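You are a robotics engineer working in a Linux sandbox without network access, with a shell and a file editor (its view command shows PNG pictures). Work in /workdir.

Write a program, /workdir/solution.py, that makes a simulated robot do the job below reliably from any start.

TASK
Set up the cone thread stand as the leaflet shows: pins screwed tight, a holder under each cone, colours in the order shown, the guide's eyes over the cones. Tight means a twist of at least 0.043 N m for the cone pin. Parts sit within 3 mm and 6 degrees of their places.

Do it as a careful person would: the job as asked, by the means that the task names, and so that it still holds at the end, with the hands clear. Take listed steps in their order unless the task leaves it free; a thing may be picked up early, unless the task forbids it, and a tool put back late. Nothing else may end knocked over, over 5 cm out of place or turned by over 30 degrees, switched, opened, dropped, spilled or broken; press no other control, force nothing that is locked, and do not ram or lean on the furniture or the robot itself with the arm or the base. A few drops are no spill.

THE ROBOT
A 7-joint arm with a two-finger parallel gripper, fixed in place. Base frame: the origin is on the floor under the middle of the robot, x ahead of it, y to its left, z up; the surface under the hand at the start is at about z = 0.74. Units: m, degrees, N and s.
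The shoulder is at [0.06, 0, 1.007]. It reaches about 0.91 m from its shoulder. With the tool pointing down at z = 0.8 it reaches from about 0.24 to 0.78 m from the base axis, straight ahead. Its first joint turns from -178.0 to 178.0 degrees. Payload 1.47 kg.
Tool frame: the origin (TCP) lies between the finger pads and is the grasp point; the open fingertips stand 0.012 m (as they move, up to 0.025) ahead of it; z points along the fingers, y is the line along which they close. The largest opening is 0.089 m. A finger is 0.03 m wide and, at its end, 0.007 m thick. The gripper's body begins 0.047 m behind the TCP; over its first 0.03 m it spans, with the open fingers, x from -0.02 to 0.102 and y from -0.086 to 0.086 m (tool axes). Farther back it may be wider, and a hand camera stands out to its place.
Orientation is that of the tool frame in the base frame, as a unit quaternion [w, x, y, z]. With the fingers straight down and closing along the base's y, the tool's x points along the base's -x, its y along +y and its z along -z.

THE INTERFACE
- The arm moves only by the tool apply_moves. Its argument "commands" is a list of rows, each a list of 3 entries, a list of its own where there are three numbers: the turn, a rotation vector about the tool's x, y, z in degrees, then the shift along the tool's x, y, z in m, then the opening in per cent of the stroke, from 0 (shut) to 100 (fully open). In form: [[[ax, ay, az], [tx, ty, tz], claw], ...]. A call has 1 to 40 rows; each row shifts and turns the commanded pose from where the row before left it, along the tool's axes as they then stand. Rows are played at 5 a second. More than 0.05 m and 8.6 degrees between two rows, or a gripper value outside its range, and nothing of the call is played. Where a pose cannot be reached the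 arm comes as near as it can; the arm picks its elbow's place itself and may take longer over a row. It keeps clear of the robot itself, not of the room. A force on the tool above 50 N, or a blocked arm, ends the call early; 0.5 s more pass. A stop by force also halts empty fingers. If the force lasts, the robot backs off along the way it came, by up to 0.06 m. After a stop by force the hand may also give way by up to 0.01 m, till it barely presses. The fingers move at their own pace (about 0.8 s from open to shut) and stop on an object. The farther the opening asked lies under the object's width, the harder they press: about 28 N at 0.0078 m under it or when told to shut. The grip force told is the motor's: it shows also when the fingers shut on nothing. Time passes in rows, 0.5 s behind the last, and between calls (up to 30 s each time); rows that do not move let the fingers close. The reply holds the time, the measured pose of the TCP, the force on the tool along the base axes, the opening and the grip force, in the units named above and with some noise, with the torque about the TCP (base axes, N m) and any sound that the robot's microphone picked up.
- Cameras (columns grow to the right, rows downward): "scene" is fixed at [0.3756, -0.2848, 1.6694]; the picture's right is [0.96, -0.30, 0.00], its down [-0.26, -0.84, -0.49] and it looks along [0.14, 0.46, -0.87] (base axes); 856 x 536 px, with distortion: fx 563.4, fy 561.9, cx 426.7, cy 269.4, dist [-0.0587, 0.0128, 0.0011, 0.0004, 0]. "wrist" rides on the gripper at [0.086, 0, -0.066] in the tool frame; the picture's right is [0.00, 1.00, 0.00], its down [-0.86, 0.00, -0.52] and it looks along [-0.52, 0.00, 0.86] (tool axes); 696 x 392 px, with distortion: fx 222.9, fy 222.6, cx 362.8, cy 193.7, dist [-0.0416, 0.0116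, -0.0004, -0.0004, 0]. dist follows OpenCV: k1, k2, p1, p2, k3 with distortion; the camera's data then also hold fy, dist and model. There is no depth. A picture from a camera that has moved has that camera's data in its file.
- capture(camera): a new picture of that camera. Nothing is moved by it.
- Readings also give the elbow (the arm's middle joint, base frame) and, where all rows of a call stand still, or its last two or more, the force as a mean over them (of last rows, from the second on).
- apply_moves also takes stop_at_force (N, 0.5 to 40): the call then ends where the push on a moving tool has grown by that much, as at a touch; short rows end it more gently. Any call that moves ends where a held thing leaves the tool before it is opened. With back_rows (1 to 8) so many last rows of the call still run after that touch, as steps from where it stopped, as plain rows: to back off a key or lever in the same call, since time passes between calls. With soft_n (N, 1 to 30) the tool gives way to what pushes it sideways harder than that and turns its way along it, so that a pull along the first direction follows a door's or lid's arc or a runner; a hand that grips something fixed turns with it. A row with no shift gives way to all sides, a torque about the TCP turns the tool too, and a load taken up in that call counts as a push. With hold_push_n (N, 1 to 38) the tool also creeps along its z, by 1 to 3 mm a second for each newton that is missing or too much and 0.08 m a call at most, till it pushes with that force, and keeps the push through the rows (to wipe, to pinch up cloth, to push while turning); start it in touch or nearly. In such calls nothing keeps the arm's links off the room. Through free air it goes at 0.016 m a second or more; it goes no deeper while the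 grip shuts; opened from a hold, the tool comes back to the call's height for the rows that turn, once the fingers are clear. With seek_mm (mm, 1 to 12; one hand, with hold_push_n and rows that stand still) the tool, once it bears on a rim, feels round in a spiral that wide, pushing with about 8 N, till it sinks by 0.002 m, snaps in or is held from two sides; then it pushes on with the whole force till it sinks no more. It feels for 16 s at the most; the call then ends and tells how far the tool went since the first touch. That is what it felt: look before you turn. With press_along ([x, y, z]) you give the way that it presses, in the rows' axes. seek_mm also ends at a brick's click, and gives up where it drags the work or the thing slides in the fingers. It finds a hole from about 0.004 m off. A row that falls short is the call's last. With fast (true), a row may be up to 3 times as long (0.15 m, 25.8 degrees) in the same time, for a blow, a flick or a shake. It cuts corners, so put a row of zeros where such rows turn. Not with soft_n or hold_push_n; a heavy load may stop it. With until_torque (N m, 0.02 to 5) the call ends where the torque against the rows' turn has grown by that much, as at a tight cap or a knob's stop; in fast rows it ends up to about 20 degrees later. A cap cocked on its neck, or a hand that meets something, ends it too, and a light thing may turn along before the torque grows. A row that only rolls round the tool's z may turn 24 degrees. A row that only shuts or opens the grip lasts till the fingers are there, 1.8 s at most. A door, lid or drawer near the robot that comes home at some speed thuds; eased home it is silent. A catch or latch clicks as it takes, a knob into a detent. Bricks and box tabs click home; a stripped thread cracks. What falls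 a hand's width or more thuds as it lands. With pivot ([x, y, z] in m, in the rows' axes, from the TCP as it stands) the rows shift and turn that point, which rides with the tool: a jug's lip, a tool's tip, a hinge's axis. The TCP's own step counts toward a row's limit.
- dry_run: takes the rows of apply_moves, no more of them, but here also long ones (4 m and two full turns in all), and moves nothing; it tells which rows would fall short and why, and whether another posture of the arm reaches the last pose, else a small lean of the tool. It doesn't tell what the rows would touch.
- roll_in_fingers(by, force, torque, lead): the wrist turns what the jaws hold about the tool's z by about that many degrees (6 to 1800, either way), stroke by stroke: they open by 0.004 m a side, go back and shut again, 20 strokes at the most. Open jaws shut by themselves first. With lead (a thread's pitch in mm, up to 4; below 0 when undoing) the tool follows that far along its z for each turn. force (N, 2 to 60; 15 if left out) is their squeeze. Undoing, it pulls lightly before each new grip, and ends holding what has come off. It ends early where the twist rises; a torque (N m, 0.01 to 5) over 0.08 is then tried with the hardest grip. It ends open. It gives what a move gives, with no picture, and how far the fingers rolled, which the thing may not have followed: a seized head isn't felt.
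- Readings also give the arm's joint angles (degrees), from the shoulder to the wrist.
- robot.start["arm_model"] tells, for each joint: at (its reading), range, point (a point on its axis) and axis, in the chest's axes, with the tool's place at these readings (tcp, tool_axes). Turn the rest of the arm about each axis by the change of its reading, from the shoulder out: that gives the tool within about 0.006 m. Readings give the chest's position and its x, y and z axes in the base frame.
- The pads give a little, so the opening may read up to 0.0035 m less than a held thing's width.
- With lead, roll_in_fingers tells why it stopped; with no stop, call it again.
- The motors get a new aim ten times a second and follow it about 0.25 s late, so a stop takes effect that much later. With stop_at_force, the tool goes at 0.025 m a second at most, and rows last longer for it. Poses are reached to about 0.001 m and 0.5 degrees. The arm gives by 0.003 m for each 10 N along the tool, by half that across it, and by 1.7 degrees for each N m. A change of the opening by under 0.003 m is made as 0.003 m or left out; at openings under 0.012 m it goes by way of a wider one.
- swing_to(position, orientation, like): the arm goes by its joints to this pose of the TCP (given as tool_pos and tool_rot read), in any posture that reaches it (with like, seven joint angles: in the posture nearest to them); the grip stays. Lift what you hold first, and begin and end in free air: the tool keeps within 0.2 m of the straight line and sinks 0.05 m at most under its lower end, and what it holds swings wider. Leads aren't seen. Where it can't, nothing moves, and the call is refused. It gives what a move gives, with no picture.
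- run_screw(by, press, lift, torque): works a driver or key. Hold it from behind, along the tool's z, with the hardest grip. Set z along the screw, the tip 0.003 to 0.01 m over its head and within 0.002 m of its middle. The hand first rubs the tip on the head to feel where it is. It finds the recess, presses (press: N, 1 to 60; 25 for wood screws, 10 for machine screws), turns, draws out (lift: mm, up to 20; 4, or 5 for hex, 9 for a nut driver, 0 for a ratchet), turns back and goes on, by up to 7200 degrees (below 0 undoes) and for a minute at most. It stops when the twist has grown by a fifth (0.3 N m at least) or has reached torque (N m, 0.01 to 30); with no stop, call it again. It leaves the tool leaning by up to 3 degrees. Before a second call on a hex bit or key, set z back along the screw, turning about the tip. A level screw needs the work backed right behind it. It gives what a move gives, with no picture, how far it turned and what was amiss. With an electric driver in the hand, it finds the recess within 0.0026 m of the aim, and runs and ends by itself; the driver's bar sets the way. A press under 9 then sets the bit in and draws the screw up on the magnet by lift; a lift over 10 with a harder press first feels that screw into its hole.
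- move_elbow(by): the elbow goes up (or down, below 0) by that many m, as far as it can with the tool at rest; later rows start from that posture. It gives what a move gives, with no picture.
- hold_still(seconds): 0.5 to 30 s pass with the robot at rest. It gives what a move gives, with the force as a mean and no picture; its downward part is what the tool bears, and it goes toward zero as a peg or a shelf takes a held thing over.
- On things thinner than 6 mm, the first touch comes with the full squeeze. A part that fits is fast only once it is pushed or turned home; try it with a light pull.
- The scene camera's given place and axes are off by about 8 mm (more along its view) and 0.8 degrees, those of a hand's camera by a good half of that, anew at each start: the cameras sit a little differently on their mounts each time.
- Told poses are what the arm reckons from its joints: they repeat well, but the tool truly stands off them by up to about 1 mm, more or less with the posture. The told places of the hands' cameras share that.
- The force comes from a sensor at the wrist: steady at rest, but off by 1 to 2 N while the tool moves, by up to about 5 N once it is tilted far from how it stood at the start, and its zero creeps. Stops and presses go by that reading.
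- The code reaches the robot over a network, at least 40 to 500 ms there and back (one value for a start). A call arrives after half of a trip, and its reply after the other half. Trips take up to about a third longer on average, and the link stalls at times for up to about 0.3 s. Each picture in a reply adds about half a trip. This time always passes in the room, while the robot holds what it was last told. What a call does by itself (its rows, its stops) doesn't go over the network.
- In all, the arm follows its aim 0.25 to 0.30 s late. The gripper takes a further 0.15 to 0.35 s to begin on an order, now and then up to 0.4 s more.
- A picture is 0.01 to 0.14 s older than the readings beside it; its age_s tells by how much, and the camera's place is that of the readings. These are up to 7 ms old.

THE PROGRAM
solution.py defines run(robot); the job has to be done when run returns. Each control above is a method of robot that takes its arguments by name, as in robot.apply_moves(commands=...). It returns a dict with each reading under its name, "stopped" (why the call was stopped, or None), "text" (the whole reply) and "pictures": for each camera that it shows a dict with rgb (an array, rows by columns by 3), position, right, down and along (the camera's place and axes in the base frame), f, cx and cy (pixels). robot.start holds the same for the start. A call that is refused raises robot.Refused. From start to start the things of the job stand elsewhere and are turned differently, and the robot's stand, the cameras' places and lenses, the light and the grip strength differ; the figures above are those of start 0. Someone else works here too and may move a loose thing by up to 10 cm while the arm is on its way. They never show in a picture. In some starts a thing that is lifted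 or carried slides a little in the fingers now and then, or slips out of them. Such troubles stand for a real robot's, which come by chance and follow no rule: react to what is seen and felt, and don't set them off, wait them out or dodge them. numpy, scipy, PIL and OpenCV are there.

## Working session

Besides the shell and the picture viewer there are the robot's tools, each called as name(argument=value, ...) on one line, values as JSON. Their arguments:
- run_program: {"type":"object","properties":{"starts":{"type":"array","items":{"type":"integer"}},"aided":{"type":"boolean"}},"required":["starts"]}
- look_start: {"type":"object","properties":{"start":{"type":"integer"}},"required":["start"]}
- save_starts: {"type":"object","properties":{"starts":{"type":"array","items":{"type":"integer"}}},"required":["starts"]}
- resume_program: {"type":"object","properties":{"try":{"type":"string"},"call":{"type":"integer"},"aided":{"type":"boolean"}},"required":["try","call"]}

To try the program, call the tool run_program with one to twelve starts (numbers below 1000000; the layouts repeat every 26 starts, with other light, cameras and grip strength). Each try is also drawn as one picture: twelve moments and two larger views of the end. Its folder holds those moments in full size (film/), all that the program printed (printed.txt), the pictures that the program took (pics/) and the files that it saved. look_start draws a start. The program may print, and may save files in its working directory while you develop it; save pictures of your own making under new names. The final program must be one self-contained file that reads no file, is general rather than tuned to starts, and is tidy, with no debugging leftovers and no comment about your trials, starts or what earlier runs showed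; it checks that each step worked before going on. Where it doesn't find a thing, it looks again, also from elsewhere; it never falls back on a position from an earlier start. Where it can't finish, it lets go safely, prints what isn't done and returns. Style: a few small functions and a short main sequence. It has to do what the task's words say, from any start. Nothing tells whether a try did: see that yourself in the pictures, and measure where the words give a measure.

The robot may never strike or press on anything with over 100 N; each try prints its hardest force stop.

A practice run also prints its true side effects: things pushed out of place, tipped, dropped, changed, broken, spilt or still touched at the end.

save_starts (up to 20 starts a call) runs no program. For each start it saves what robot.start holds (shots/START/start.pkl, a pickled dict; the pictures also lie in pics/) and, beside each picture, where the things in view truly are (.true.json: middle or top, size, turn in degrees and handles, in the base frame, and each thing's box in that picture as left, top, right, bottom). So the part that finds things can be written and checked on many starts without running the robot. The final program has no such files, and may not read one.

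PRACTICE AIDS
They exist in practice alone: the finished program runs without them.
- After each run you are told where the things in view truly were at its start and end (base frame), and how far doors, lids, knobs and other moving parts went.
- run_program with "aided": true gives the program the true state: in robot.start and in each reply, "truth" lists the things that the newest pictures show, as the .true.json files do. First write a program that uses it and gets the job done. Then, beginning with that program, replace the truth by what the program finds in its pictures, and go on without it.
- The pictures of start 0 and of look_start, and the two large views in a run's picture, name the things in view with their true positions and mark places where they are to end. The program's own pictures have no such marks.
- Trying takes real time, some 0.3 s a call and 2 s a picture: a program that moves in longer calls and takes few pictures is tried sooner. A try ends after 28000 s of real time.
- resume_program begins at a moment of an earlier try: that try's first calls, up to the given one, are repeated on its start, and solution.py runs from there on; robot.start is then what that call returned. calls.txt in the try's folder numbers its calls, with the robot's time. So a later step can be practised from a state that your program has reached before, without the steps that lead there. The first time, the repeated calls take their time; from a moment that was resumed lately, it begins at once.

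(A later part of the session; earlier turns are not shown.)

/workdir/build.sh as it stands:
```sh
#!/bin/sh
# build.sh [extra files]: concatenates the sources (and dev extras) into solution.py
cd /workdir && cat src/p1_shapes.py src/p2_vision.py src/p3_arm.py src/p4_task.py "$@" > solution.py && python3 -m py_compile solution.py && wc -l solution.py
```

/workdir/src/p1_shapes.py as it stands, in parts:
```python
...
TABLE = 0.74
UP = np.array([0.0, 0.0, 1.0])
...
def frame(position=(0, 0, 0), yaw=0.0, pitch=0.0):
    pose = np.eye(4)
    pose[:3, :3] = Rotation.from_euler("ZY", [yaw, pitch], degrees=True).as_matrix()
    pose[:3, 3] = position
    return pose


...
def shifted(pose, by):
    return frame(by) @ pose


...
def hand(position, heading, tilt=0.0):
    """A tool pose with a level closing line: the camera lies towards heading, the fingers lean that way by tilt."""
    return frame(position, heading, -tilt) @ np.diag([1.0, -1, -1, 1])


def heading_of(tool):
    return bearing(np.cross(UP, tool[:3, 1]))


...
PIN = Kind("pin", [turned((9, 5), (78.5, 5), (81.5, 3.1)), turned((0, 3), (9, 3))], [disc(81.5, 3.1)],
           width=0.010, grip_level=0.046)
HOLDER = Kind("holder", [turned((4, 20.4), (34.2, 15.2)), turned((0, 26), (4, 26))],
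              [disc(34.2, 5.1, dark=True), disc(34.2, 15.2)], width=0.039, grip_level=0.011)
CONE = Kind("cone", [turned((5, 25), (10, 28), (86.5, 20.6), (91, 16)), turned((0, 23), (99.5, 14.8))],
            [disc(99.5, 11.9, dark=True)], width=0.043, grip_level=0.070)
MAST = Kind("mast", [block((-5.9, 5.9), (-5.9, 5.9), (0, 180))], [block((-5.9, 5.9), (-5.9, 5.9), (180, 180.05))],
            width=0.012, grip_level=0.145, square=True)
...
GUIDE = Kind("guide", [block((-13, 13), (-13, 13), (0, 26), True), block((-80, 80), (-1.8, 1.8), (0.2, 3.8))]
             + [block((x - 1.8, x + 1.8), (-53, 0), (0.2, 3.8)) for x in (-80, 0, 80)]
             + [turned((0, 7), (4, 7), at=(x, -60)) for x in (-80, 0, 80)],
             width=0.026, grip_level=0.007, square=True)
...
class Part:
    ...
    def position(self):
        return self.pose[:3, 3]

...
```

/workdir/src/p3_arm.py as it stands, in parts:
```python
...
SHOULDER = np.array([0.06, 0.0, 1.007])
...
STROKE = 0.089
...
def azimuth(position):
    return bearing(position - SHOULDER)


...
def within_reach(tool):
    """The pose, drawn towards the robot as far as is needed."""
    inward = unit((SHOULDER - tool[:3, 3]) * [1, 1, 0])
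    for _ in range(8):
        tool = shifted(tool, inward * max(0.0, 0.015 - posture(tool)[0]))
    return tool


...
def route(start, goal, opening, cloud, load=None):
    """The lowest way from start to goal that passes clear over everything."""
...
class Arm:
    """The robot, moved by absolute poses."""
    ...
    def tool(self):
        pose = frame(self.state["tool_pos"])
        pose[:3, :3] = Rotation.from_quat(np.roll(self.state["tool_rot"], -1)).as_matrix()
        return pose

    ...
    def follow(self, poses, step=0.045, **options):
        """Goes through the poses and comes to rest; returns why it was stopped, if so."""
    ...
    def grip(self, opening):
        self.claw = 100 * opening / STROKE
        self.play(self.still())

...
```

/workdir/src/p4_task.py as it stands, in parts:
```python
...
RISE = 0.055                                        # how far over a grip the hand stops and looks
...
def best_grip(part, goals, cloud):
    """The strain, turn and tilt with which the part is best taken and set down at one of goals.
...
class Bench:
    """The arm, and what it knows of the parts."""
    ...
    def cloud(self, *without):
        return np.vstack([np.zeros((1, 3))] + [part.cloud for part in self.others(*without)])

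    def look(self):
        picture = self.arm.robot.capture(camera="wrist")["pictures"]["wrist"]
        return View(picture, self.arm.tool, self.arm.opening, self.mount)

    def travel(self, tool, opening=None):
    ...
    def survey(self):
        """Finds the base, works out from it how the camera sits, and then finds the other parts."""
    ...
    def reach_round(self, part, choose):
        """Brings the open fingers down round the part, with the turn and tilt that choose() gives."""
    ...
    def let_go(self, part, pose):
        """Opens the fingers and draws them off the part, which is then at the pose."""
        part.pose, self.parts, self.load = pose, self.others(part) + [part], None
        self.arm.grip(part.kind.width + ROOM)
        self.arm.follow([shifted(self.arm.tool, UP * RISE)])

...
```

run_program(starts=[3,14], aided=true)

```text
start 3: the program ran to its end; ended at 745 s after 357 calls; force stops 0; side effects: cone thread1 on the floor; cone pin1 is still touched; picture: runs/018_start3/film.png
truly, at the start (base frame, m): cone stand base middle [0.572, 0.304, 0.764], turned -93.0 degrees; cone holder middle [0.541, 0.099, 0.757], turned 13.0 degrees; thread cone middle [0.721, 0.287, 0.79], turned 11.0 degrees; cone holder middle [0.426, 0.152, 0.757], turned -119.0 degrees; thread cone middle [0.426, 0.363, 0.79], turned 50.0 degrees; cone holder middle [0.718, 0.026, 0.757], turned -129.0 degrees; thread cone middle [0.565, 0.013, 0.79], turned -71.0 degrees; square mast middle [0.65, 0.475, 0.834], turned -90.0 degrees; thread guide middle [0.62, 0.652, 0.753], turned 176.0 degrees; cone pin middle [0.51, 0.475, 0.784], turned -90.0 degrees; cone pin middle [0.555, 0.475, 0.784], turned -90.0 degrees; cone pin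 middle [0.6, 0.475, 0.784], turned -90.0 degrees; plain roller middle [0.56, -0.11, 0.758], turned -90.0 degrees; leader roller middle [0.568, -0.166, 0.758], turned -90.0 degrees; leader roller middle [0.568, -0.222, 0.758], turned -90.0 degrees; plain roller middle [0.56, -0.278, 0.758], turned -90.0 degrees
truly, at the end (base frame, m): cone stand base middle [0.573, 0.304, 0.764], turned -93.0 degrees; cone holder middle [0.558, 0.385, 0.775], turned 81.0 degrees; thread cone middle [0.56, 0.385, 0.812], turned 9.0 degrees; cone holder middle [0.554, 0.305, 0.775], turned -114.0 degrees; thread cone middle [0.452, 0.355, 0.05], turned 47.0 degrees; cone holder middle [0.55, 0.225, 0.775], turned -103.0 degrees; thread cone middle [0.565, 0.013, 0.79], turned -71.0 degrees; square mast middle [0.65, 0.475, 0.834], turned -90.0 degrees; thread guide middle [0.62, 0.652, 0.753], turned 176.0 degrees; cone pin middle [0.554, 0.305, 0.79], turned -123.0 degrees; cone pin middle [0.549, 0.225, 0.79], turned -124.0 degrees; cone stand leaflet middle [0.89, 0.363, 0.873], turned -95.0 degrees; plain roller middle [0.56, -0.11, 0.758], turned -90.0 degrees
EXC Trouble('the cone slipped out')
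cpu 34 troubles [(349, "the cone didn't come up"), (354, 'the cone slipped out')]

start 14: the program ran to its end; ended at 709 s after 346 calls; force stops 0; side effects: cone pin0 is still touched; picture: runs/018_start14/film.png
truly, at the start (base frame, m): cone stand base middle [0.579, 0.304, 0.764], turned 162.0 degrees; cone holder middle [0.396, -0.272, 0.757], turned 120.0 degrees; thread cone middle [0.564, -0.106, 0.79], turned -61.0 degrees; cone holder middle [0.638, -0.333, 0.757], turned 4.0 degrees; thread cone middle [0.431, -0.09, 0.79], turned 37.0 degrees; cone holder middle [0.64, -0.013, 0.757], turned -145.0 degrees; thread cone middle [0.476, 0.033, 0.79], turned -44.0 degrees; square mast middle [0.6, 0.175, 0.834], turned -90.0 degrees; thread guide middle [0.364, 0.079, 0.753], turned -91.0 degrees; cone pin middle [0.46, 0.175, 0.784], turned -90.0 degrees; cone pin middle [0.505, 0.175, 0.784], turned -90.0 degrees; cone pin middle [0.55, 0.175, 0.784], turned -90.0 degrees; cone stand leaflet middle [0.818, -0.047, 0.873], turned -95.0 degrees
truly, at the end (base frame, m): cone stand base middle [0.579, 0.305, 0.764], turned 162.0 degrees; cone holder middle [0.508, 0.347, 0.775], turned -152.0 degrees; thread cone middle [0.618, -0.067, 0.764], turned -138.0 degrees; cone holder middle [0.584, 0.323, 0.775], turned 78.0 degrees; thread cone middle [0.431, -0.09, 0.79], turned 37.0 degrees; cone holder middle [0.661, 0.298, 0.775], turned -117.0 degrees; thread cone middle [0.476, 0.033, 0.79], turned -44.0 degrees; square mast middle [0.6, 0.175, 0.834], turned -90.0 degrees; thread guide middle [0.364, 0.079, 0.753], turned -91.0 degrees; cone pin middle [0.661, 0.298, 0.79], turned -56.0 degrees; cone pin middle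 [0.584, 0.323, 0.79], turned -46.0 degrees; cone pin middle [0.508, 0.347, 0.79], turned -90.0 degrees; address label middle [0.623, 0.48, 0.815], turned -90.0 degrees; label feeder middle [0.661, 0.48, 0.777], turned -90.0 degrees; binding pack middle [0.42, 0.485, 0.748], turned -6.0 degrees; pink mailer right inner wall middle [0.465, 0.595, 0.741], turned to 0.0 degrees (shut 90.0, open 0.0)
truly, parts that move: pink mailer right inner wall turns from 90 (shut) to 0 (open) degrees: 0 at the start, 0 to 0 on the way, 0 at the end; pink mailer right wall top turns from 90 (shut) to 0 (open) degrees: 0 at the start, 0 to 0 on the way, 0 at the end; pink mailer right front ear turns from 90 (shut) to 0 (open) degrees: -0 at the start, -0 to -0 on the way, -0 at the end
EXC Trouble('the cone slipped out')
cpu 32 troubles [(338, "the hand didn't get to its place"), (343, 'the cone slipped out')]
```

```bash
cd /workdir && cat lg.sh; grep -n "" runs/018_start3/log.txt | tail -45 | cut -c1-260; echo; tail -32 runs/018_start14/log.txt | cut -c1-260
```

```text
#!/bin/sh
# lg.sh run fromcall tocall : compact log
sed -E 's/\{"joints allow[^}]*\}//; s/stopped in row ([0-9]+): the force on the tool changed.*/FORCE@\1/; s/stopped in row ([0-9]+): the torque grew.*/TORQUE@\1/; s/ +/ /g; s/stop_at_force/saf/; s/until_torque/ut/; s/ up0//; s/\. apply/./' /workdir/runs/$1/log.txt | awk -v a=$2 -v b=$3 '{n=substr($2,2)+0; if($2 !~ /^#/) n=l; l=n; if(n>=a&&n<=b) print}' | cut -c1-${4:-190}
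561: 701.7 #336    -> True base[572.9 303.4 740. ] y-93.1 up0 0.91
562: 701.7 #336   -> [554.9 384.9 859.1] h-3.1 t14.9 cpu0.7
563: 701.7 #336  seat [554.9 384.9 859.1] h-3.1 t14.9
564: 701.7 #336   lower [554.9 384.9 859.1] h-3.1 t14.9 0.086
565: 701.7 #337      . apply 4  [555.3 384.2 945.4] h-3.4 t14.8 F [ 0.8 -0.6 -0.8] M0.030 w42.5 g28 J3 10 J7 54  
566: 704.0 #338      . apply 3 {'stop_at_force': 4} [554.5 385.2 942.1] h-3.4 t14.8 F [ 0.7 -0.6 -0.6] M0.030 w42.5 g27 J3 10 J7 54  
567: 705.3 #339      . apply 32 {'stop_at_force': 4} [556.1 384.9 859.3] h-2.9 t14.9 F [ 0.3 -0.7  0.3] M0.030 w42.5 g28 J3 9 J7 58 stopped in row 31: the force on the tool changed by as much as was asked; the commanded pose now lies on the row's line, as far 
568: 712.3 #339    -> 0.2
569: 712.3 #339  let_go creamcone[720.  286.3 740. ] y0.0 up0 [558.3 384.3 762. ] h86.9 t180.0
570: 712.3 #340     . apply 1  [556.1 384.9 859.3] h-2.9 t14.9 F [ 0.7 -0.6  0.3] M0.030 w70.8 g0 J3 9 J7 58  
571: 713.6 #341     . apply 4  [556.3 384.7 914.7] h-2.9 t14.9 F [ 0.4 -0.6  0.1] M0.030 w70.8 g0 J3 10 J7 55  
572: 715.2 #341  inspect creamcone[558.3 384.3 762. ] y-93.1 up0
573: 715.2 #342   confirm base[572.9 303.4 740. ] y-93.1 up0
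574: 715.2 #342    -> True base[572.8 303.4 740. ] y-93.1 up0 0.93
575: 715.2 #342   -> True 0.92 creamcone[559.8 384.4 763.4] y-93.1 up0
576: 715.2 #342 fit purplecone[426.3 362.5 740. ] y0.0 up0 (0, -19) .
577: 715.2 #342  take purplecone[426.3 362.5 740. ] y0.0 up0 .
578: 715.2 #342   reach_round purplecone[426.3 362.5 740. ] y0.0 up0 .
579: 715.2 #342    best_grip purplecone[426.3 362.5 740. ] y0.0 up0 . .
580: 715.2 #342     -> ['1.370', '45', '0'] cpu0.5
581: 715.2 #343      . apply 11  [426.1 363.  888.1] h45.0 t0.1 F [ 0.5 -0.6  0.5] M0.030 w70.8 g0 J3 23 J7 5  
582: 719.0 #344    confirm purplecone[426.3 362.5 740. ] y0.0 up0
583: 719.0 #344     -> True purplecone[426.1 361.7 740. ] y0.0 up0 0.94
584: 719.0 #345      . apply 3  [426.  361.7 884.3] h44.9 t0.1 F [ 0.3 -0.6  0.6] M0.020 w70.8 g0 J3 23 J7 5  
585: 720.7 #346      . apply 4 {'stop_at_force': 8} [425.8 361.5 833.3] h44.9 t-0.3 F [ 0.5 -0.5  0.3] M0.030 w70.8 g0 J3 22 J7 7  
586: 723.9 #347    confirm purplecone[426.1 361.7 740. ] y0.0 up0 2
587: 723.9 #347     -> True purplecone[425.7 360.8 740. ] y0.0 up0 0.82
588: 723.9 #347    -> 45 cpu0.8
589: 723.9 #348     . apply 1  [425.8 361.7 833.5] h45.0 t-0.4 F [ 0.2 -0.5  0.8] M0.020 w44.0 g28 J3 22 J7 7  
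590: 726.3 #349     . apply 6  [426.3 361.4 888.5] h45.0 t-0.2 F [ 0.6 -0.3  0.2] M0.020 w33.2 g0 J3 23 J7 5 stopped in row 6: the held thing left the tool; the commanded pose is now the measured one {'stopped in row 6': 'the held thing left the tool; the comm
591: 728.1 #349   !! TROUBLE the cone didn't come up
592: 728.1 #349  aim .
593: 728.1 #350     . apply 11  [553.9 304.9 941. ] h56.7 t-0.4 F [ 0.4 -0.4  0.7] M0.020 w0.0 g22 J3 19 J7 -20  {'heard': 'thud'}
594: 731.3 #351   check_load
595: 731.3 #351    -> load moved [0. 0. 0.] lean 0.2 y0.0 [0.07, 0.08, 0.11, 0.0, 0.08, 0.12, 0.0, 0.09, 0.11, 0.11] [] est [553.2 304.4 847.5]
596: 731.3 #351   confirm base[572.8 303.4 740. ] y-93.1 up0
597: 731.3 #351    -> True base[573.5 303.5 740. ] y-93.1 up0 0.83
598: 731.3 #351   -> [554.9 305.2 855.5] h56.9 t-0.4 cpu0.7
599: 731.3 #351  seat [554.9 305.2 855.5] h56.9 t-0.4
600: 731.3 #351   lower [554.9 305.2 855.5] h56.9 t-0.4 0.086
601: 731.3 #352      . apply 4  [555.3 305.3 942.1] h57.2 t-0.6 F [ 0.5 -0.6  0.6] M0.030 w0.0 g23 J3 19 J7 -20  
602: 733.6 #353      . apply 3 {'stop_at_force': 4} [555.1 305.  938.2] h56.7 t-0.4 F [ 0.4 -0.6  0.6] M0.020 w0.0 g23 J3 19 J7 -20  
603: 734.9 #354      . apply 32 {'stop_at_force': 4} [554.4 304.9 853.4] h56.7 t0.0 F [ 0.2 -0.6  1.3] M0.030 w0.0 g23 J3 18 J7 -18 stopped in row 32: the force on the tool changed by as much as was asked; the commanded pose now lies on the row's line, as far 
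604: 741.9 #354    !! TROUBLE the cone slipped out
605: 741.9 #354 END Trouble('the cone slipped out')

 674.3 #330 fit creamcone[ 562.5 -107.2  740. ] y0.0 up0 (-80, -19) .
 674.3 #330  take creamcone[ 562.5 -107.2  740. ] y0.0 up0 .
 674.3 #330   reach_round creamcone[ 562.5 -107.2  740. ] y0.0 up0 .
 674.3 #330    best_grip creamcone[ 562.5 -107.2  740. ] y0.0 up0 . .
 674.3 #330     -> ['1.631', '345', '0'] cpu0.4
 674.3 #331      . apply 22  [ 561.9 -106.6  889.4] h-15.1 t0.2 F [0.7 0.  0.4] M0.010 w71.1 g0 J3 -5 J7 2  
 680.2 #332    confirm creamcone[ 562.5 -107.2  740. ] y0.0 up0
 680.2 #332     -> True creamcone[ 561.7 -106.6  740. ] y0.0 up0 0.88
 680.2 #333      . apply 3  [ 561.7 -106.4  883.8] h-15.1 t-0.5 F [0.7 0.4 0.4] M0.000 w71.1 g0 J3 -5 J7 2  
 681.8 #334      . apply 4 {'stop_at_force': 8} [ 562.2 -106.7  833.4] h-15.1 t0.2 F [0.7 0.2 0.4] M0.010 w71.1 g0 J3 -5 J7 2  
 684.9 #335    confirm creamcone[ 561.7 -106.6  740. ] y0.0 up0 2
 684.9 #335     -> True creamcone[ 560.6 -106.7  740. ] y0.0 up0 0.81
 684.9 #335    -> 345 cpu0.8
 684.9 #336     . apply 1  [ 562.3 -106.6  833.6] h-15.1 t0.1 F [0.8 0.3 0.4] M0.010 w42.8 g28 J3 -5 J7 2  
 687.3 #337     . apply 6  [ 561.6 -107.   888.4] h-15.1 t0.2 F [ 0.9  0.2 -0.9] M0.010 w42.8 g27 J3 -5 J7 2  
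 689.2 #337  aim .
 689.2 #338     . apply 23  [ 635.9  187.5 1064.2] h18.1 t-0.1 F [0.6 0.9 0.1] M0.010 w24.5 g2 J3 8 J7 2 stopped in row 15: the held thing left the tool; the commanded pose is now the measured one {'heard': 'thud', 'stopped in row 15': 'the held thing left the
 692.9 #338   !! TROUBLE the hand didn't get to its place
 692.9 #338  aim .
 692.9 #339     . apply 9  [661.  298.1 941.3] h26.7 t0.2 F [0.8 0.4 0.5] M0.000 w0.0 g23 J3 10 J7 3  
 695.6 #340   check_load
 695.6 #340    -> load moved [0. 0. 0.] lean 0.2 y0.0 [0.05, 0.03, 0.15, 0.11, 0.07, 0.13, 0.09, 0.15, 0.13, 0.09] [] est [659.7 297.3 847.7]
 695.6 #340   confirm base[577.5 303.1 740. ] y162.2 up0
 695.6 #340    -> True base[577.8 303.6 740. ] y162.2 up0 0.97
 695.6 #340   -> [661.1 298.3 855.6] h27.1 t0.1 cpu0.6
 695.6 #340  seat [661.1 298.3 855.6] h27.1 t0.1
 695.6 #340   lower [661.1 298.3 855.6] h27.1 t0.1 0.086
 695.6 #341      . apply 4  [661.  298.2 941.6] h27.2 t0.2 F [0.7 0.4 0.5] M0.000 w0.0 g23 J3 10 J7 2  
 697.6 #342      . apply 3 {'stop_at_force': 4} [660.7 298.5 939.4] h27.2 t0.2 F [0.7 0.3 0.7] M0.000 w0.0 g23 J3 10 J7 2  
 698.9 #343      . apply 32 {'stop_at_force': 4} [661.7 298.1 854.5] h27.2 t0.1 F [0.4 0.  1.1] M0.010 w0.0 g22 J3 10 J7 3 stopped in row 31: the force on the tool changed by as much as was asked; the commanded pose now lies on the row's line, as far along as 
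 705.7 #343    !! TROUBLE the cone slipped out
 705.7 #343 END Trouble('the cone slipped out')
```

View /workdir/runs/018_start3/film.png

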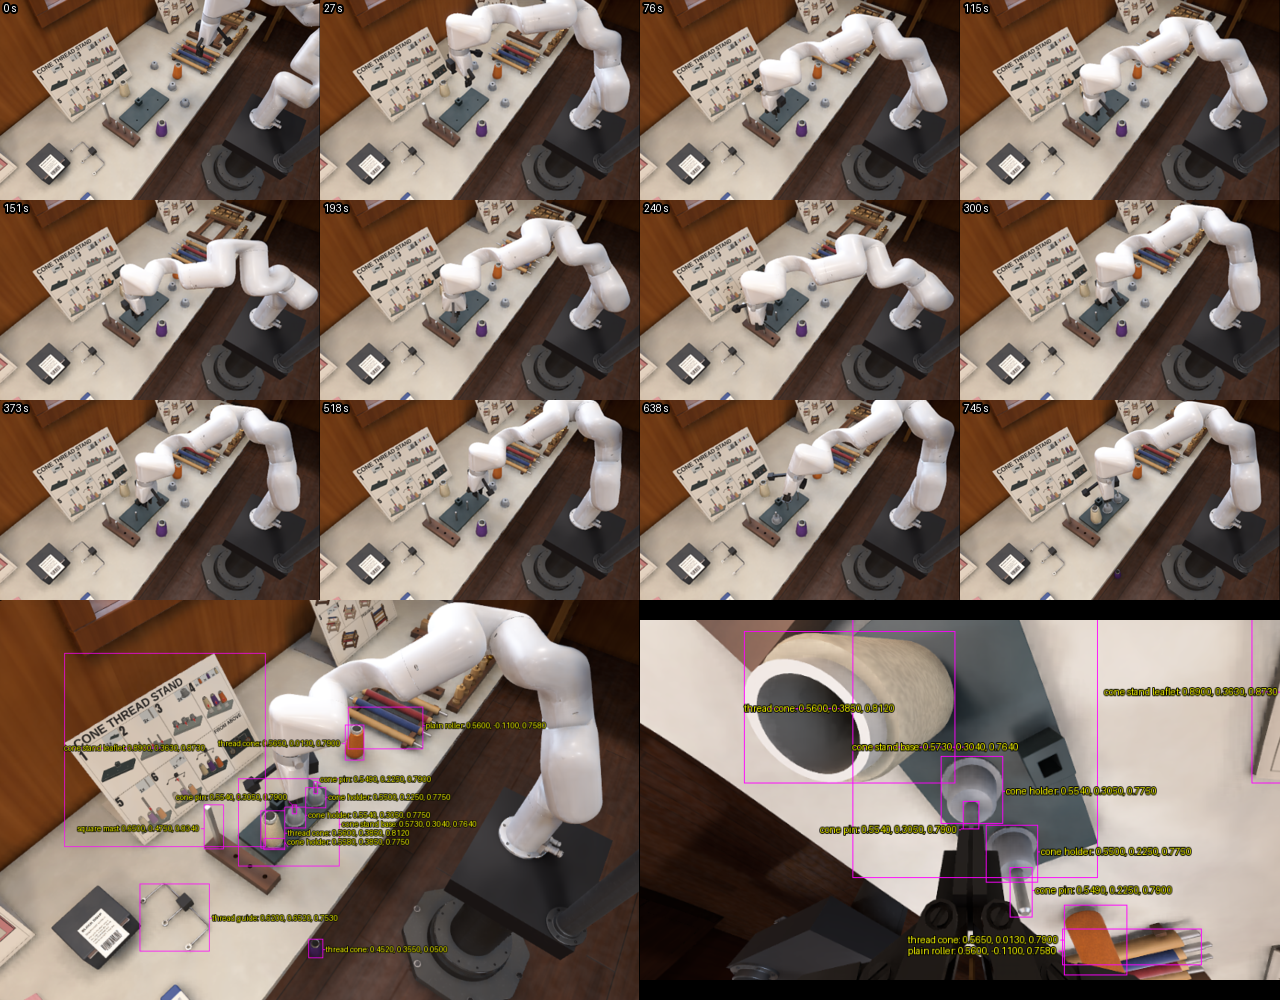

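```bash
cd /workdir && tail -12 runs/018_start3/calls.txt | cut -c1-200; tail -10 runs/018_start14/calls.txt | cut -c1-200; cat > dev/e_slip.py <<'E'


def run(robot):
    arm=Arm(robot);arm.claw=0
    def show(tag):
        r=robot.capture(camera='wrist');s=arm.state
        print(tag,r.get('t'),np.round(s['tool_pos'],4),s['grip_width'],s['finger_force'],s['ft_force'],s['stopped'],s.get('heard'),[(t['centre'],t['tilt']) for t in r['truth'] if t['name']=='thread cone' and norm(np.array(t['centre'][:2])-s['tool_pos'][:2])<.15])
    show('start')
    st=arm.follow([shifted(arm.tool,UP*RISE)],step=0.015)
    for i in range(4):show(i)
    r=robot.capture(camera='scene');print([(t['centre'],t['tilt']) for t in r['truth'] if t['name']=='thread cone'])
    arm.state=robot.hold_still(seconds=2);show('end')
E
./build.sh dev/e_slip.py
```

```text
346 723.9 s apply_moves
347 724.0 s capture
348 726.3 s apply_moves
349 728.1 s apply_moves
350 731.3 s apply_moves
351 731.5 s capture
352 733.6 s apply_moves
353 734.9 s apply_moves
354 741.9 s apply_moves
355 744.6 s hold_still
356 744.8 s capture
357 745.0 s capture
337 689.2 s apply_moves
338 692.9 s apply_moves
339 695.6 s apply_moves
340 695.7 s capture
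341 697.6 s apply_moves
342 698.9 s apply_moves
343 705.7 s apply_moves
344 708.3 s hold_still
345 708.5 s capture
346 708.6 s capture
1048 solution.py
```

resume_program(try="018_start3", call=348, aided=true)

```text
start 3: the program ran to its end; ended at 733 s after 9 calls; force stops 0; side effects: none; picture: runs/019_start3/film.png
truly, at the start (base frame, m): cone stand base middle [0.572, 0.304, 0.764], turned -93.0 degrees; cone holder middle [0.541, 0.099, 0.757], turned 13.0 degrees; thread cone middle [0.721, 0.287, 0.79], turned 11.0 degrees; cone holder middle [0.426, 0.152, 0.757], turned -119.0 degrees; thread cone middle [0.426, 0.363, 0.79], turned 50.0 degrees; cone holder middle [0.718, 0.026, 0.757], turned -129.0 degrees; thread cone middle [0.565, 0.013, 0.79], turned -71.0 degrees; square mast middle [0.65, 0.475, 0.834], turned -90.0 degrees; thread guide middle [0.62, 0.652, 0.753], turned 176.0 degrees; cone pin middle [0.51, 0.475, 0.784], turned -90.0 degrees; cone pin middle [0.555, 0.475, 0.784], turned -90.0 degrees; cone pin middle [0.6, 0.475, 0.784], turned -90.0 degrees; plain roller middle [0.56, -0.11, 0.758], turned -90.0 degrees; leader roller middle [0.568, -0.166, 0.758], turned -90.0 degrees; leader roller middle [0.568, -0.222, 0.758], turned -90.0 degrees; plain roller middle [0.56, -0.278, 0.758], turned -90.0 degrees
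truly, at the end (base frame, m): cone stand base middle [0.573, 0.304, 0.764], turned -93.0 degrees; cone holder middle [0.558, 0.385, 0.775], turned 81.0 degrees; thread cone middle [0.56, 0.385, 0.812], turned 9.0 degrees; cone holder middle [0.554, 0.305, 0.775], turned -114.0 degrees; thread cone middle [0.462, 0.413, 0.763], turned -67.0 degrees; cone holder middle [0.55, 0.225, 0.775], turned -103.0 degrees; thread cone middle [0.565, 0.013, 0.79], turned -71.0 degrees; square mast middle [0.65, 0.475, 0.834], turned -90.0 degrees; thread guide middle [0.62, 0.652, 0.753], turned 176.0 degrees; cone pin middle [0.554, 0.305, 0.79], turned -124.0 degrees; cone pin middle [0.549, 0.225, 0.79], turned -124.0 degrees; binding pack middle [0.47, 0.785, 0.748], turned -6.0 degrees
start None [0.4258 0.3614 0.8337] 0.044 27.6 [0.2, -0.5, 0.8] None None [([0.56, 0.385, 0.812], 0), ([0.427, 0.363, 0.79], 0)]
0 None [0.426  0.3614 0.888 ] 0.0332 0.0 [0.7, -0.7, 0.2] stopped in row 6: the held thing left the tool; the commanded pose is now the measured one None [([0.56, 0.385, 0.812], 0), ([0.463, 0.412, 0.764], 95)]
1 None [0.426  0.3614 0.888 ] 0.0332 0.0 [0.7, -0.7, 0.2] stopped in row 6: the held thing left the tool; the commanded pose is now the measured one None [([0.56, 0.385, 0.812], 0), ([0.462, 0.413, 0.763], 95)]
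2 None [0.426  0.3614 0.888 ] 0.0332 0.0 [0.7, -0.7, 0.2] stopped in row 6: the held thing left the tool; the commanded pose is now the measured one None [([0.56, 0.385, 0.812], 0), ([0.462, 0.413, 0.763], 95)]
3 None [0.426  0.3614 0.888 ] 0.0332 0.0 [0.7, -0.7, 0.2] stopped in row 6: the held thing left the tool; the commanded pose is now the measured one None [([0.56, 0.385, 0.812], 0), ([0.462, 0.413, 0.763], 95)]
[([0.56, 0.385, 0.812], 0), ([0.462, 0.413, 0.763], 95), ([0.565, 0.013, 0.79], 0)]
end None [0.4259 0.3613 0.888 ] 0.0 22.8 [0.4, -0.4, 0.6] None None [([0.56, 0.385, 0.812], 0), ([0.462, 0.413, 0.763], 95)]
```

```bash
cd /workdir && for r in 018_start3 018_start14; do echo $r; grep -E "load moved|#[0-9]+ +-> -?[0-9.]+$|TROUBLE|seek" runs/$r/log.txt | sed -E 's/ +/ /g' | cut -c1-230; done
```

```text
018_start3
 75.9 #28 -> load moved [-2.8 0.3 -0. ] lean 0.2 y-0.2 [0.68, 0.74, 0.75, 0.64, 0.59, 0.38, 0.61, 0.32, 0.4, 0.56] [([0.558, 0.385, 0.817], [0.777, 0.858], 0)] est [556.3 384.2 776.1]
 81.6 #31 -> 3.0
 86.1 #34 -> -0.1
 253.5 #116 -> load moved [-1. -0.1 -0. ] lean 0.4 y0.1 [0.7, 0.7, 0.69, 0.72, 0.54, 0.39, 0.58, 0.57, 0.39, 0.58] [([0.554, 0.305, 0.816], [0.776, 0.857], 0)] est [553.9 304.7 776. ]
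 259.3 #119 -> 2.9
 263.9 #122 -> -0.1
 429.4 #202 -> load moved [ 0.1 -0.4 0. ] lean 0.4 y0.4 [0.68, 0.69, 0.7, 0.67, 0.6, 0.72, 0.65, 0.4, 0.52, 0.59] [([0.552, 0.226, 0.816], [0.775, 0.856], 0)] est [551.4 224.9 775.4]
 435.1 #205 -> 3.3
 439.5 #208 -> 0.0
 605.9 #289 -> load moved [ 0.3 -0.5 0. ] lean 0.2 y0.6 [0.84, 0.86, 0.86, 0.86, 0.86, 0.85, 0.86, 0.24, 0.1, 0.21] [([0.559, 0.385, 0.865], [0.848, 0.882], 0)] est [559. 383.7 847.8]
 611.9 #292 -> 69.0
 611.9 #293 . apply 5 {'seek_mm': 2} [555. 381.7 796.4] h41.8 t14.7 F [ 0.2 -0.6 0.7] M0.030 w37.2 g28 J3 16 J7 6 stopped in row 5: it sank and bears again, or is held from two sides; the commanded pose is now the measured one {'t
 638.4 #305 -> load moved [1.1 0.1 0. ] lean 0.5 y0.4 [0.87, 0.87, 0.87, 0.87, 0.87, 0.87, 0.87, 0.24, 0.26, 0.21] [([0.555, 0.304, 0.864], [0.846, 0.882], 1)] est [554.6 303.3 847.3]
 649.0 #308 -> 0.7
 669.7 #320 -> load moved [ 0.2 -0.3 0. ] lean 0.1 y0.3 [0.85, 0.84, 0.84, 0.84, 0.84, 0.84, 0.84, 0.29, 0.16, 0.21] [([0.551, 0.226, 0.865], [0.848, 0.882], 0)] est [550.1 224.7 847.5]
 675.7 #323 -> 68.7
 675.7 #324 . apply 5 {'seek_mm': 2} [545.6 222.7 795.9] h27.1 t15.3 F [ 0.2 -0.9 0.7] M0.040 w38.5 g28 J3 16 J7 7 stopped in row 5: it sank and bears again, or is held from two sides; the commanded pose is now the measured one {'
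 701.7 #336 -> load moved [-0.4 -0.2 -0. ] lean 0.2 y0.2 [0.85, 0.89, 0.89, 0.89, 0.89, 0.81, 0.89, 0.36, 0.38, 0.38] [([0.558, 0.385, 0.898], [0.848, 0.948], 0)] est [556.9 384.4 848.1]
 712.3 #339 -> 0.2
 728.1 #349 !! TROUBLE the cone didn't come up
 731.3 #351 -> load moved [0. 0. 0.] lean 0.2 y0.0 [0.07, 0.08, 0.11, 0.0, 0.08, 0.12, 0.0, 0.09, 0.11, 0.11] [] est [553.2 304.4 847.5]
 741.9 #354 !! TROUBLE the cone slipped out
018_start14
 73.6 #28 -> load moved [-1.6 -1.3 -0. ] lean 0.6 y0.5 [0.64, 0.65, 0.66, 0.59, 0.43, 0.43, 0.63, 0.34, 0.35, 0.59] [([0.66, 0.297, 0.817], [0.776, 0.857], 0)] est [658.4 295.3 775.9]
 79.0 #31 -> 2.8
 83.2 #34 -> 0.4
 241.7 #115 -> load moved [-0.3 -1. 0. ] lean 0.3 y0.0 [0.63, 0.66, 0.45, 0.52, 0.59, 0.44, 0.62, 0.34, 0.43, 0.48] [([0.584, 0.324, 0.817], [0.777, 0.858], 0)] est [583.8 322.3 776.8]
 247.1 #118 -> 2.9
 251.5 #121 -> 0.5
 409.7 #202 -> load moved [-0.2 -0.4 0. ] lean 0.3 y0.2 [0.56, 0.53, 0.37, 0.51, 0.51, 0.38, 0.47, 0.43, 0.41, 0.52] [([0.508, 0.348, 0.816], [0.776, 0.857], 0)] est [506.7 346. 776. ]
 415.1 #205 -> 3.0
 419.4 #208 -> 0.2
 583.5 #290 -> load moved [-0.3 -0.8 0. ] lean 0.2 y0.6 [0.81, 0.81, 0.81, 0.81, 0.8, 0.79, 0.8, 0.12, 0.18, 0.0] [([0.661, 0.297, 0.864], [0.847, 0.881], 0)] est [659.5 295.3 846.8]
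 589.1 #293 -> 69.3
 589.1 #294 . apply 5 {'seek_mm': 2} [656. 295.4 796.4] h27.3 t15.5 F [0.7 0. 0.3] M0.020 w36.7 g28 J3 9 J7 5 stopped in row 5: it sank and bears again, or is held from two sides; the commanded pose is now the measured one {'the t
 620.1 #306 -> load moved [ 1.5 1.3 -6.6] lean 3.1 y0.1 [0.43, 0.85, 0.86, 0.86, 0.86, 0.85, 0.86, 0.86, 0.86, 0.86] [([0.585, 0.323, 0.859], [0.841, 0.878], 3)] est [583.9 321.8 842.4]
 622.1 #308 -> load moved [0.4 0.1 0. ] lean 0.4 y0.3 [0.83, 0.83, 0.84, 0.84, 0.83, 0.83, 0.84, 0.13, 0.0, 0.0] [([0.585, 0.324, 0.865], [0.847, 0.882], 0)] est [583.9 321.7 848.2]
 632.5 #311 -> 0.7
 658.9 #323 -> load moved [-0.3 -0.6 0. ] lean 0.6 y0.2 [0.87, 0.86, 0.86, 0.86, 0.86, 0.86, 0.86, 0.0, 0.0, 0.0] [([0.508, 0.348, 0.866], [0.848, 0.883], 1)] est [505.9 346.1 848.5]
 664.6 #326 -> 69.2
 664.6 #327 . apply 5 {'seek_mm': 2} [504.7 344.4 796.4] h42.1 t15.0 F [1. 0.4 0.6] M0.010 w38.4 g29 J3 14 J7 5 stopped in row 5: it sank and bears again, or is held from two sides; the commanded pose is now the measured one {'the
 692.9 #338 !! TROUBLE the hand didn't get to its place
 695.6 #340 -> load moved [0. 0. 0.] lean 0.2 y0.0 [0.05, 0.03, 0.15, 0.11, 0.07, 0.13, 0.09, 0.15, 0.13, 0.09] [] est [659.7 297.3 847.7]
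 705.7 #343 !! TROUBLE the cone slipped out
```

```bash
cd /workdir && cat > dev/e_slip.py <<'E'


def run(robot):
    arm=Arm(robot);arm.claw=100*.08/STROKE
    def show(tag):
        r=robot.capture(camera='wrist');s=arm.state
        print(tag,s.get('t'),np.round(s['tool_pos'],4),s['grip_width'],s['finger_force'],s['ft_force'],s['stopped'],s.get('heard'),[(t['centre'],t['tilt']) for t in r['truth'] if t['name']=='thread cone' and norm(np.array(t['centre'][:2])-s['tool_pos'][:2])<.11])
    arm.grip(.08)
    print(arm.follow([shifted(arm.tool,-UP*.03)],stop_at_force=8))
    arm.grip(0)
    show('start')
    for i in range(5):
        st=arm.follow([shifted(arm.tool,UP*.025)],step=0.015);show(i)
        if st:break
    arm.state=robot.hold_still(seconds=2);show('end')
E
./build.sh dev/e_slip.py
```

```text
1051 solution.py
```

resume_program(try="018_start3", call=347, aided=true)

```text
start 3: the program ran to its end; ended at 738 s after 12 calls; force stops 0; side effects: none; picture: runs/020_start3/film.png
truly, at the start (base frame, m): cone stand base middle [0.572, 0.304, 0.764], turned -93.0 degrees; cone holder middle [0.541, 0.099, 0.757], turned 13.0 degrees; thread cone middle [0.721, 0.287, 0.79], turned 11.0 degrees; cone holder middle [0.426, 0.152, 0.757], turned -119.0 degrees; thread cone middle [0.426, 0.363, 0.79], turned 50.0 degrees; cone holder middle [0.718, 0.026, 0.757], turned -129.0 degrees; thread cone middle [0.565, 0.013, 0.79], turned -71.0 degrees; square mast middle [0.65, 0.475, 0.834], turned -90.0 degrees; thread guide middle [0.62, 0.652, 0.753], turned 176.0 degrees; cone pin middle [0.51, 0.475, 0.784], turned -90.0 degrees; cone pin middle [0.555, 0.475, 0.784], turned -90.0 degrees; cone pin middle [0.6, 0.475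, 0.784], turned -90.0 degrees; plain roller middle [0.56, -0.11, 0.758], turned -90.0 degrees; leader roller middle [0.568, -0.166, 0.758], turned -90.0 degrees; leader roller middle [0.568, -0.222, 0.758], turned -90.0 degrees; plain roller middle [0.56, -0.278, 0.758], turned -90.0 degrees
truly, at the end (base frame, m): cone stand base middle [0.573, 0.304, 0.764], turned -93.0 degrees; cone holder middle [0.559, 0.385, 0.775], turned 79.0 degrees; thread cone middle [0.56, 0.385, 0.812], turned 5.0 degrees; cone holder middle [0.554, 0.305, 0.775], turned -114.0 degrees; thread cone middle [0.466, 0.409, 0.764], turned -77.0 degrees; cone holder middle [0.55, 0.225, 0.775], turned -103.0 degrees; thread cone middle [0.565, 0.013, 0.79], turned -71.0 degrees; square mast middle [0.65, 0.475, 0.834], turned -90.0 degrees; thread guide middle [0.62, 0.652, 0.753], turned 176.0 degrees; cone pin middle [0.554, 0.305, 0.79], turned -124.0 degrees; cone pin middle [0.549, 0.225, 0.79], turned -124.0 degrees; binding pack middle [0.47, 0.785, 0.748], turned -6.0 degrees
None
start 729.9 [0.4261 0.3616 0.8041] 0.0493 27.6 [0.3, -0.4, 0.5] None None [([0.427, 0.363, 0.79], 0)]
0 731.7 [0.4262 0.3616 0.8287] 0.0493 27.7 [0.3, -0.6, -0.7] None None [([0.427, 0.363, 0.814], 0)]
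1 733.5 [0.4261 0.3618 0.8534] 0.0493 27.9 [0.6, -0.7, -0.5] None None [([0.427, 0.363, 0.839], 0)]
2 735.1 [0.4252 0.3614 0.879 ] 0.0381 1.2 [0.1, -0.5, 0.4] stopped in row 4: the held thing left the tool; the commanded pose is now the measured one None [([0.464, 0.417, 0.764], 95)]
end 738.0 [0.4253 0.3615 0.8791] 0.0 22.7 [0.3, -0.5, 0.3] None None [([0.466, 0.409, 0.764], 95)]
```

```bash
cd /workdir
cat > dev/e_stat.py <<'E'


import pickle
def run(robot):
    b=Bench(robot);arm=b.arm;b.survey();np.set_printoptions(precision=3,suppress=True,linewidth=250)
    log=open('log.txt','w');keep=[]
    NM={PIN:'cone pin',HOLDER:'cone holder',CONE:'thread cone',MAST:'square mast',GUIDE:'thread guide'}
    order=[p for k in (CONE,PIN,HOLDER,MAST,GUIDE) for p in b.parts if p.kind is k]
    rng=np.random.default_rng(int(abs(b.base.yaw)*10));rng.shuffle(order)
    out=[]
    for i,part in enumerate(order):
        cost,turn,tilt=best_grip(part,[part.pose],b.cloud(part))
        if cost==np.inf:continue
        try:
            b.reach_round(part,lambda:(turn,tilt))
        except Trouble as e:
            print(i,part.kind.name,e,file=log);continue
        arm.grip(0);home=arm.tool;w=arm.opening
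        b.load=replace(part,pose=inv(home)@part.pose);b.parts.remove(part)
        top=shifted(home,UP*RISE);far=within_reach(frame(SHOULDER*[1,1,0])@frame(yaw=-np.sign(azimuth(home[:3,3])-20)*25)@frame(-SHOULDER*[1,1,0])@shifted(home,UP*.15))
        st=arm.follow([top],step=0.015);ph='lift'
        if not st:st=arm.follow(route(arm.tool,far,w,b.cloud(),b.load));ph='out'
        if not st:st=arm.follow(route(arm.tool,top,w,b.cloud(),b.load));ph='back'
        out.append(part.kind.name[0]+part.kind.name[-1])
        if st or arm.opening<w-.006:
            at=arm.tool[:3,3];h=arm.state.get('heard');b.load=None;arm.state=robot.hold_still(seconds=3)
            T=robot.capture(camera='scene')['truth'];seen=[]
            for dz in (-25,0,25):
                p=part.position*[1,1,0]+UP*(TABLE+.26)
                b.travel(within_reach(hand(p-frame(yaw=azimuth(p)+dz*2)[:3,0]*.1,azimuth(p)+dz*2,20)),STROKE)
                r=robot.capture(camera='wrist');T=T+r['truth'];keep.append((i,part.kind.name,r['pictures']['wrist'],arm.tool,arm.opening,b.mount,r['truth']))
            t=sorted([t for t in T if t['name']==NM[part.kind] and all(norm(np.array(t['centre'][:2])-q.position[:2])>.01 for q in b.parts if q.kind is part.kind)],key=lambda t:norm(np.array(t['centre'][:2])-part.position[:2]))[:1]
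            print('LOST lift',i+1,part.kind.name,ph,'from',part.position[:2],'h',round(heading_of(home)),'stop at',at-home[:3,3],h,[(x['centre'],x['tilt']) for x in t])
            pickle.dump(keep,open('keep.pkl','wb'));continue
        arm.follow([shifted(home,UP*.035)]);st=arm.follow([shifted(home,-UP*.002)],stop_at_force=4)
        dz=arm.tool[2,3]-home[2,3]
        if dz>.002:out[-1]+=f'({dz*1e3:.0f})'
        b.let_go(part,part.pose)
    print(*out)
E
./build.sh dev/e_stat.py
```

```text
1075 solution.py
```

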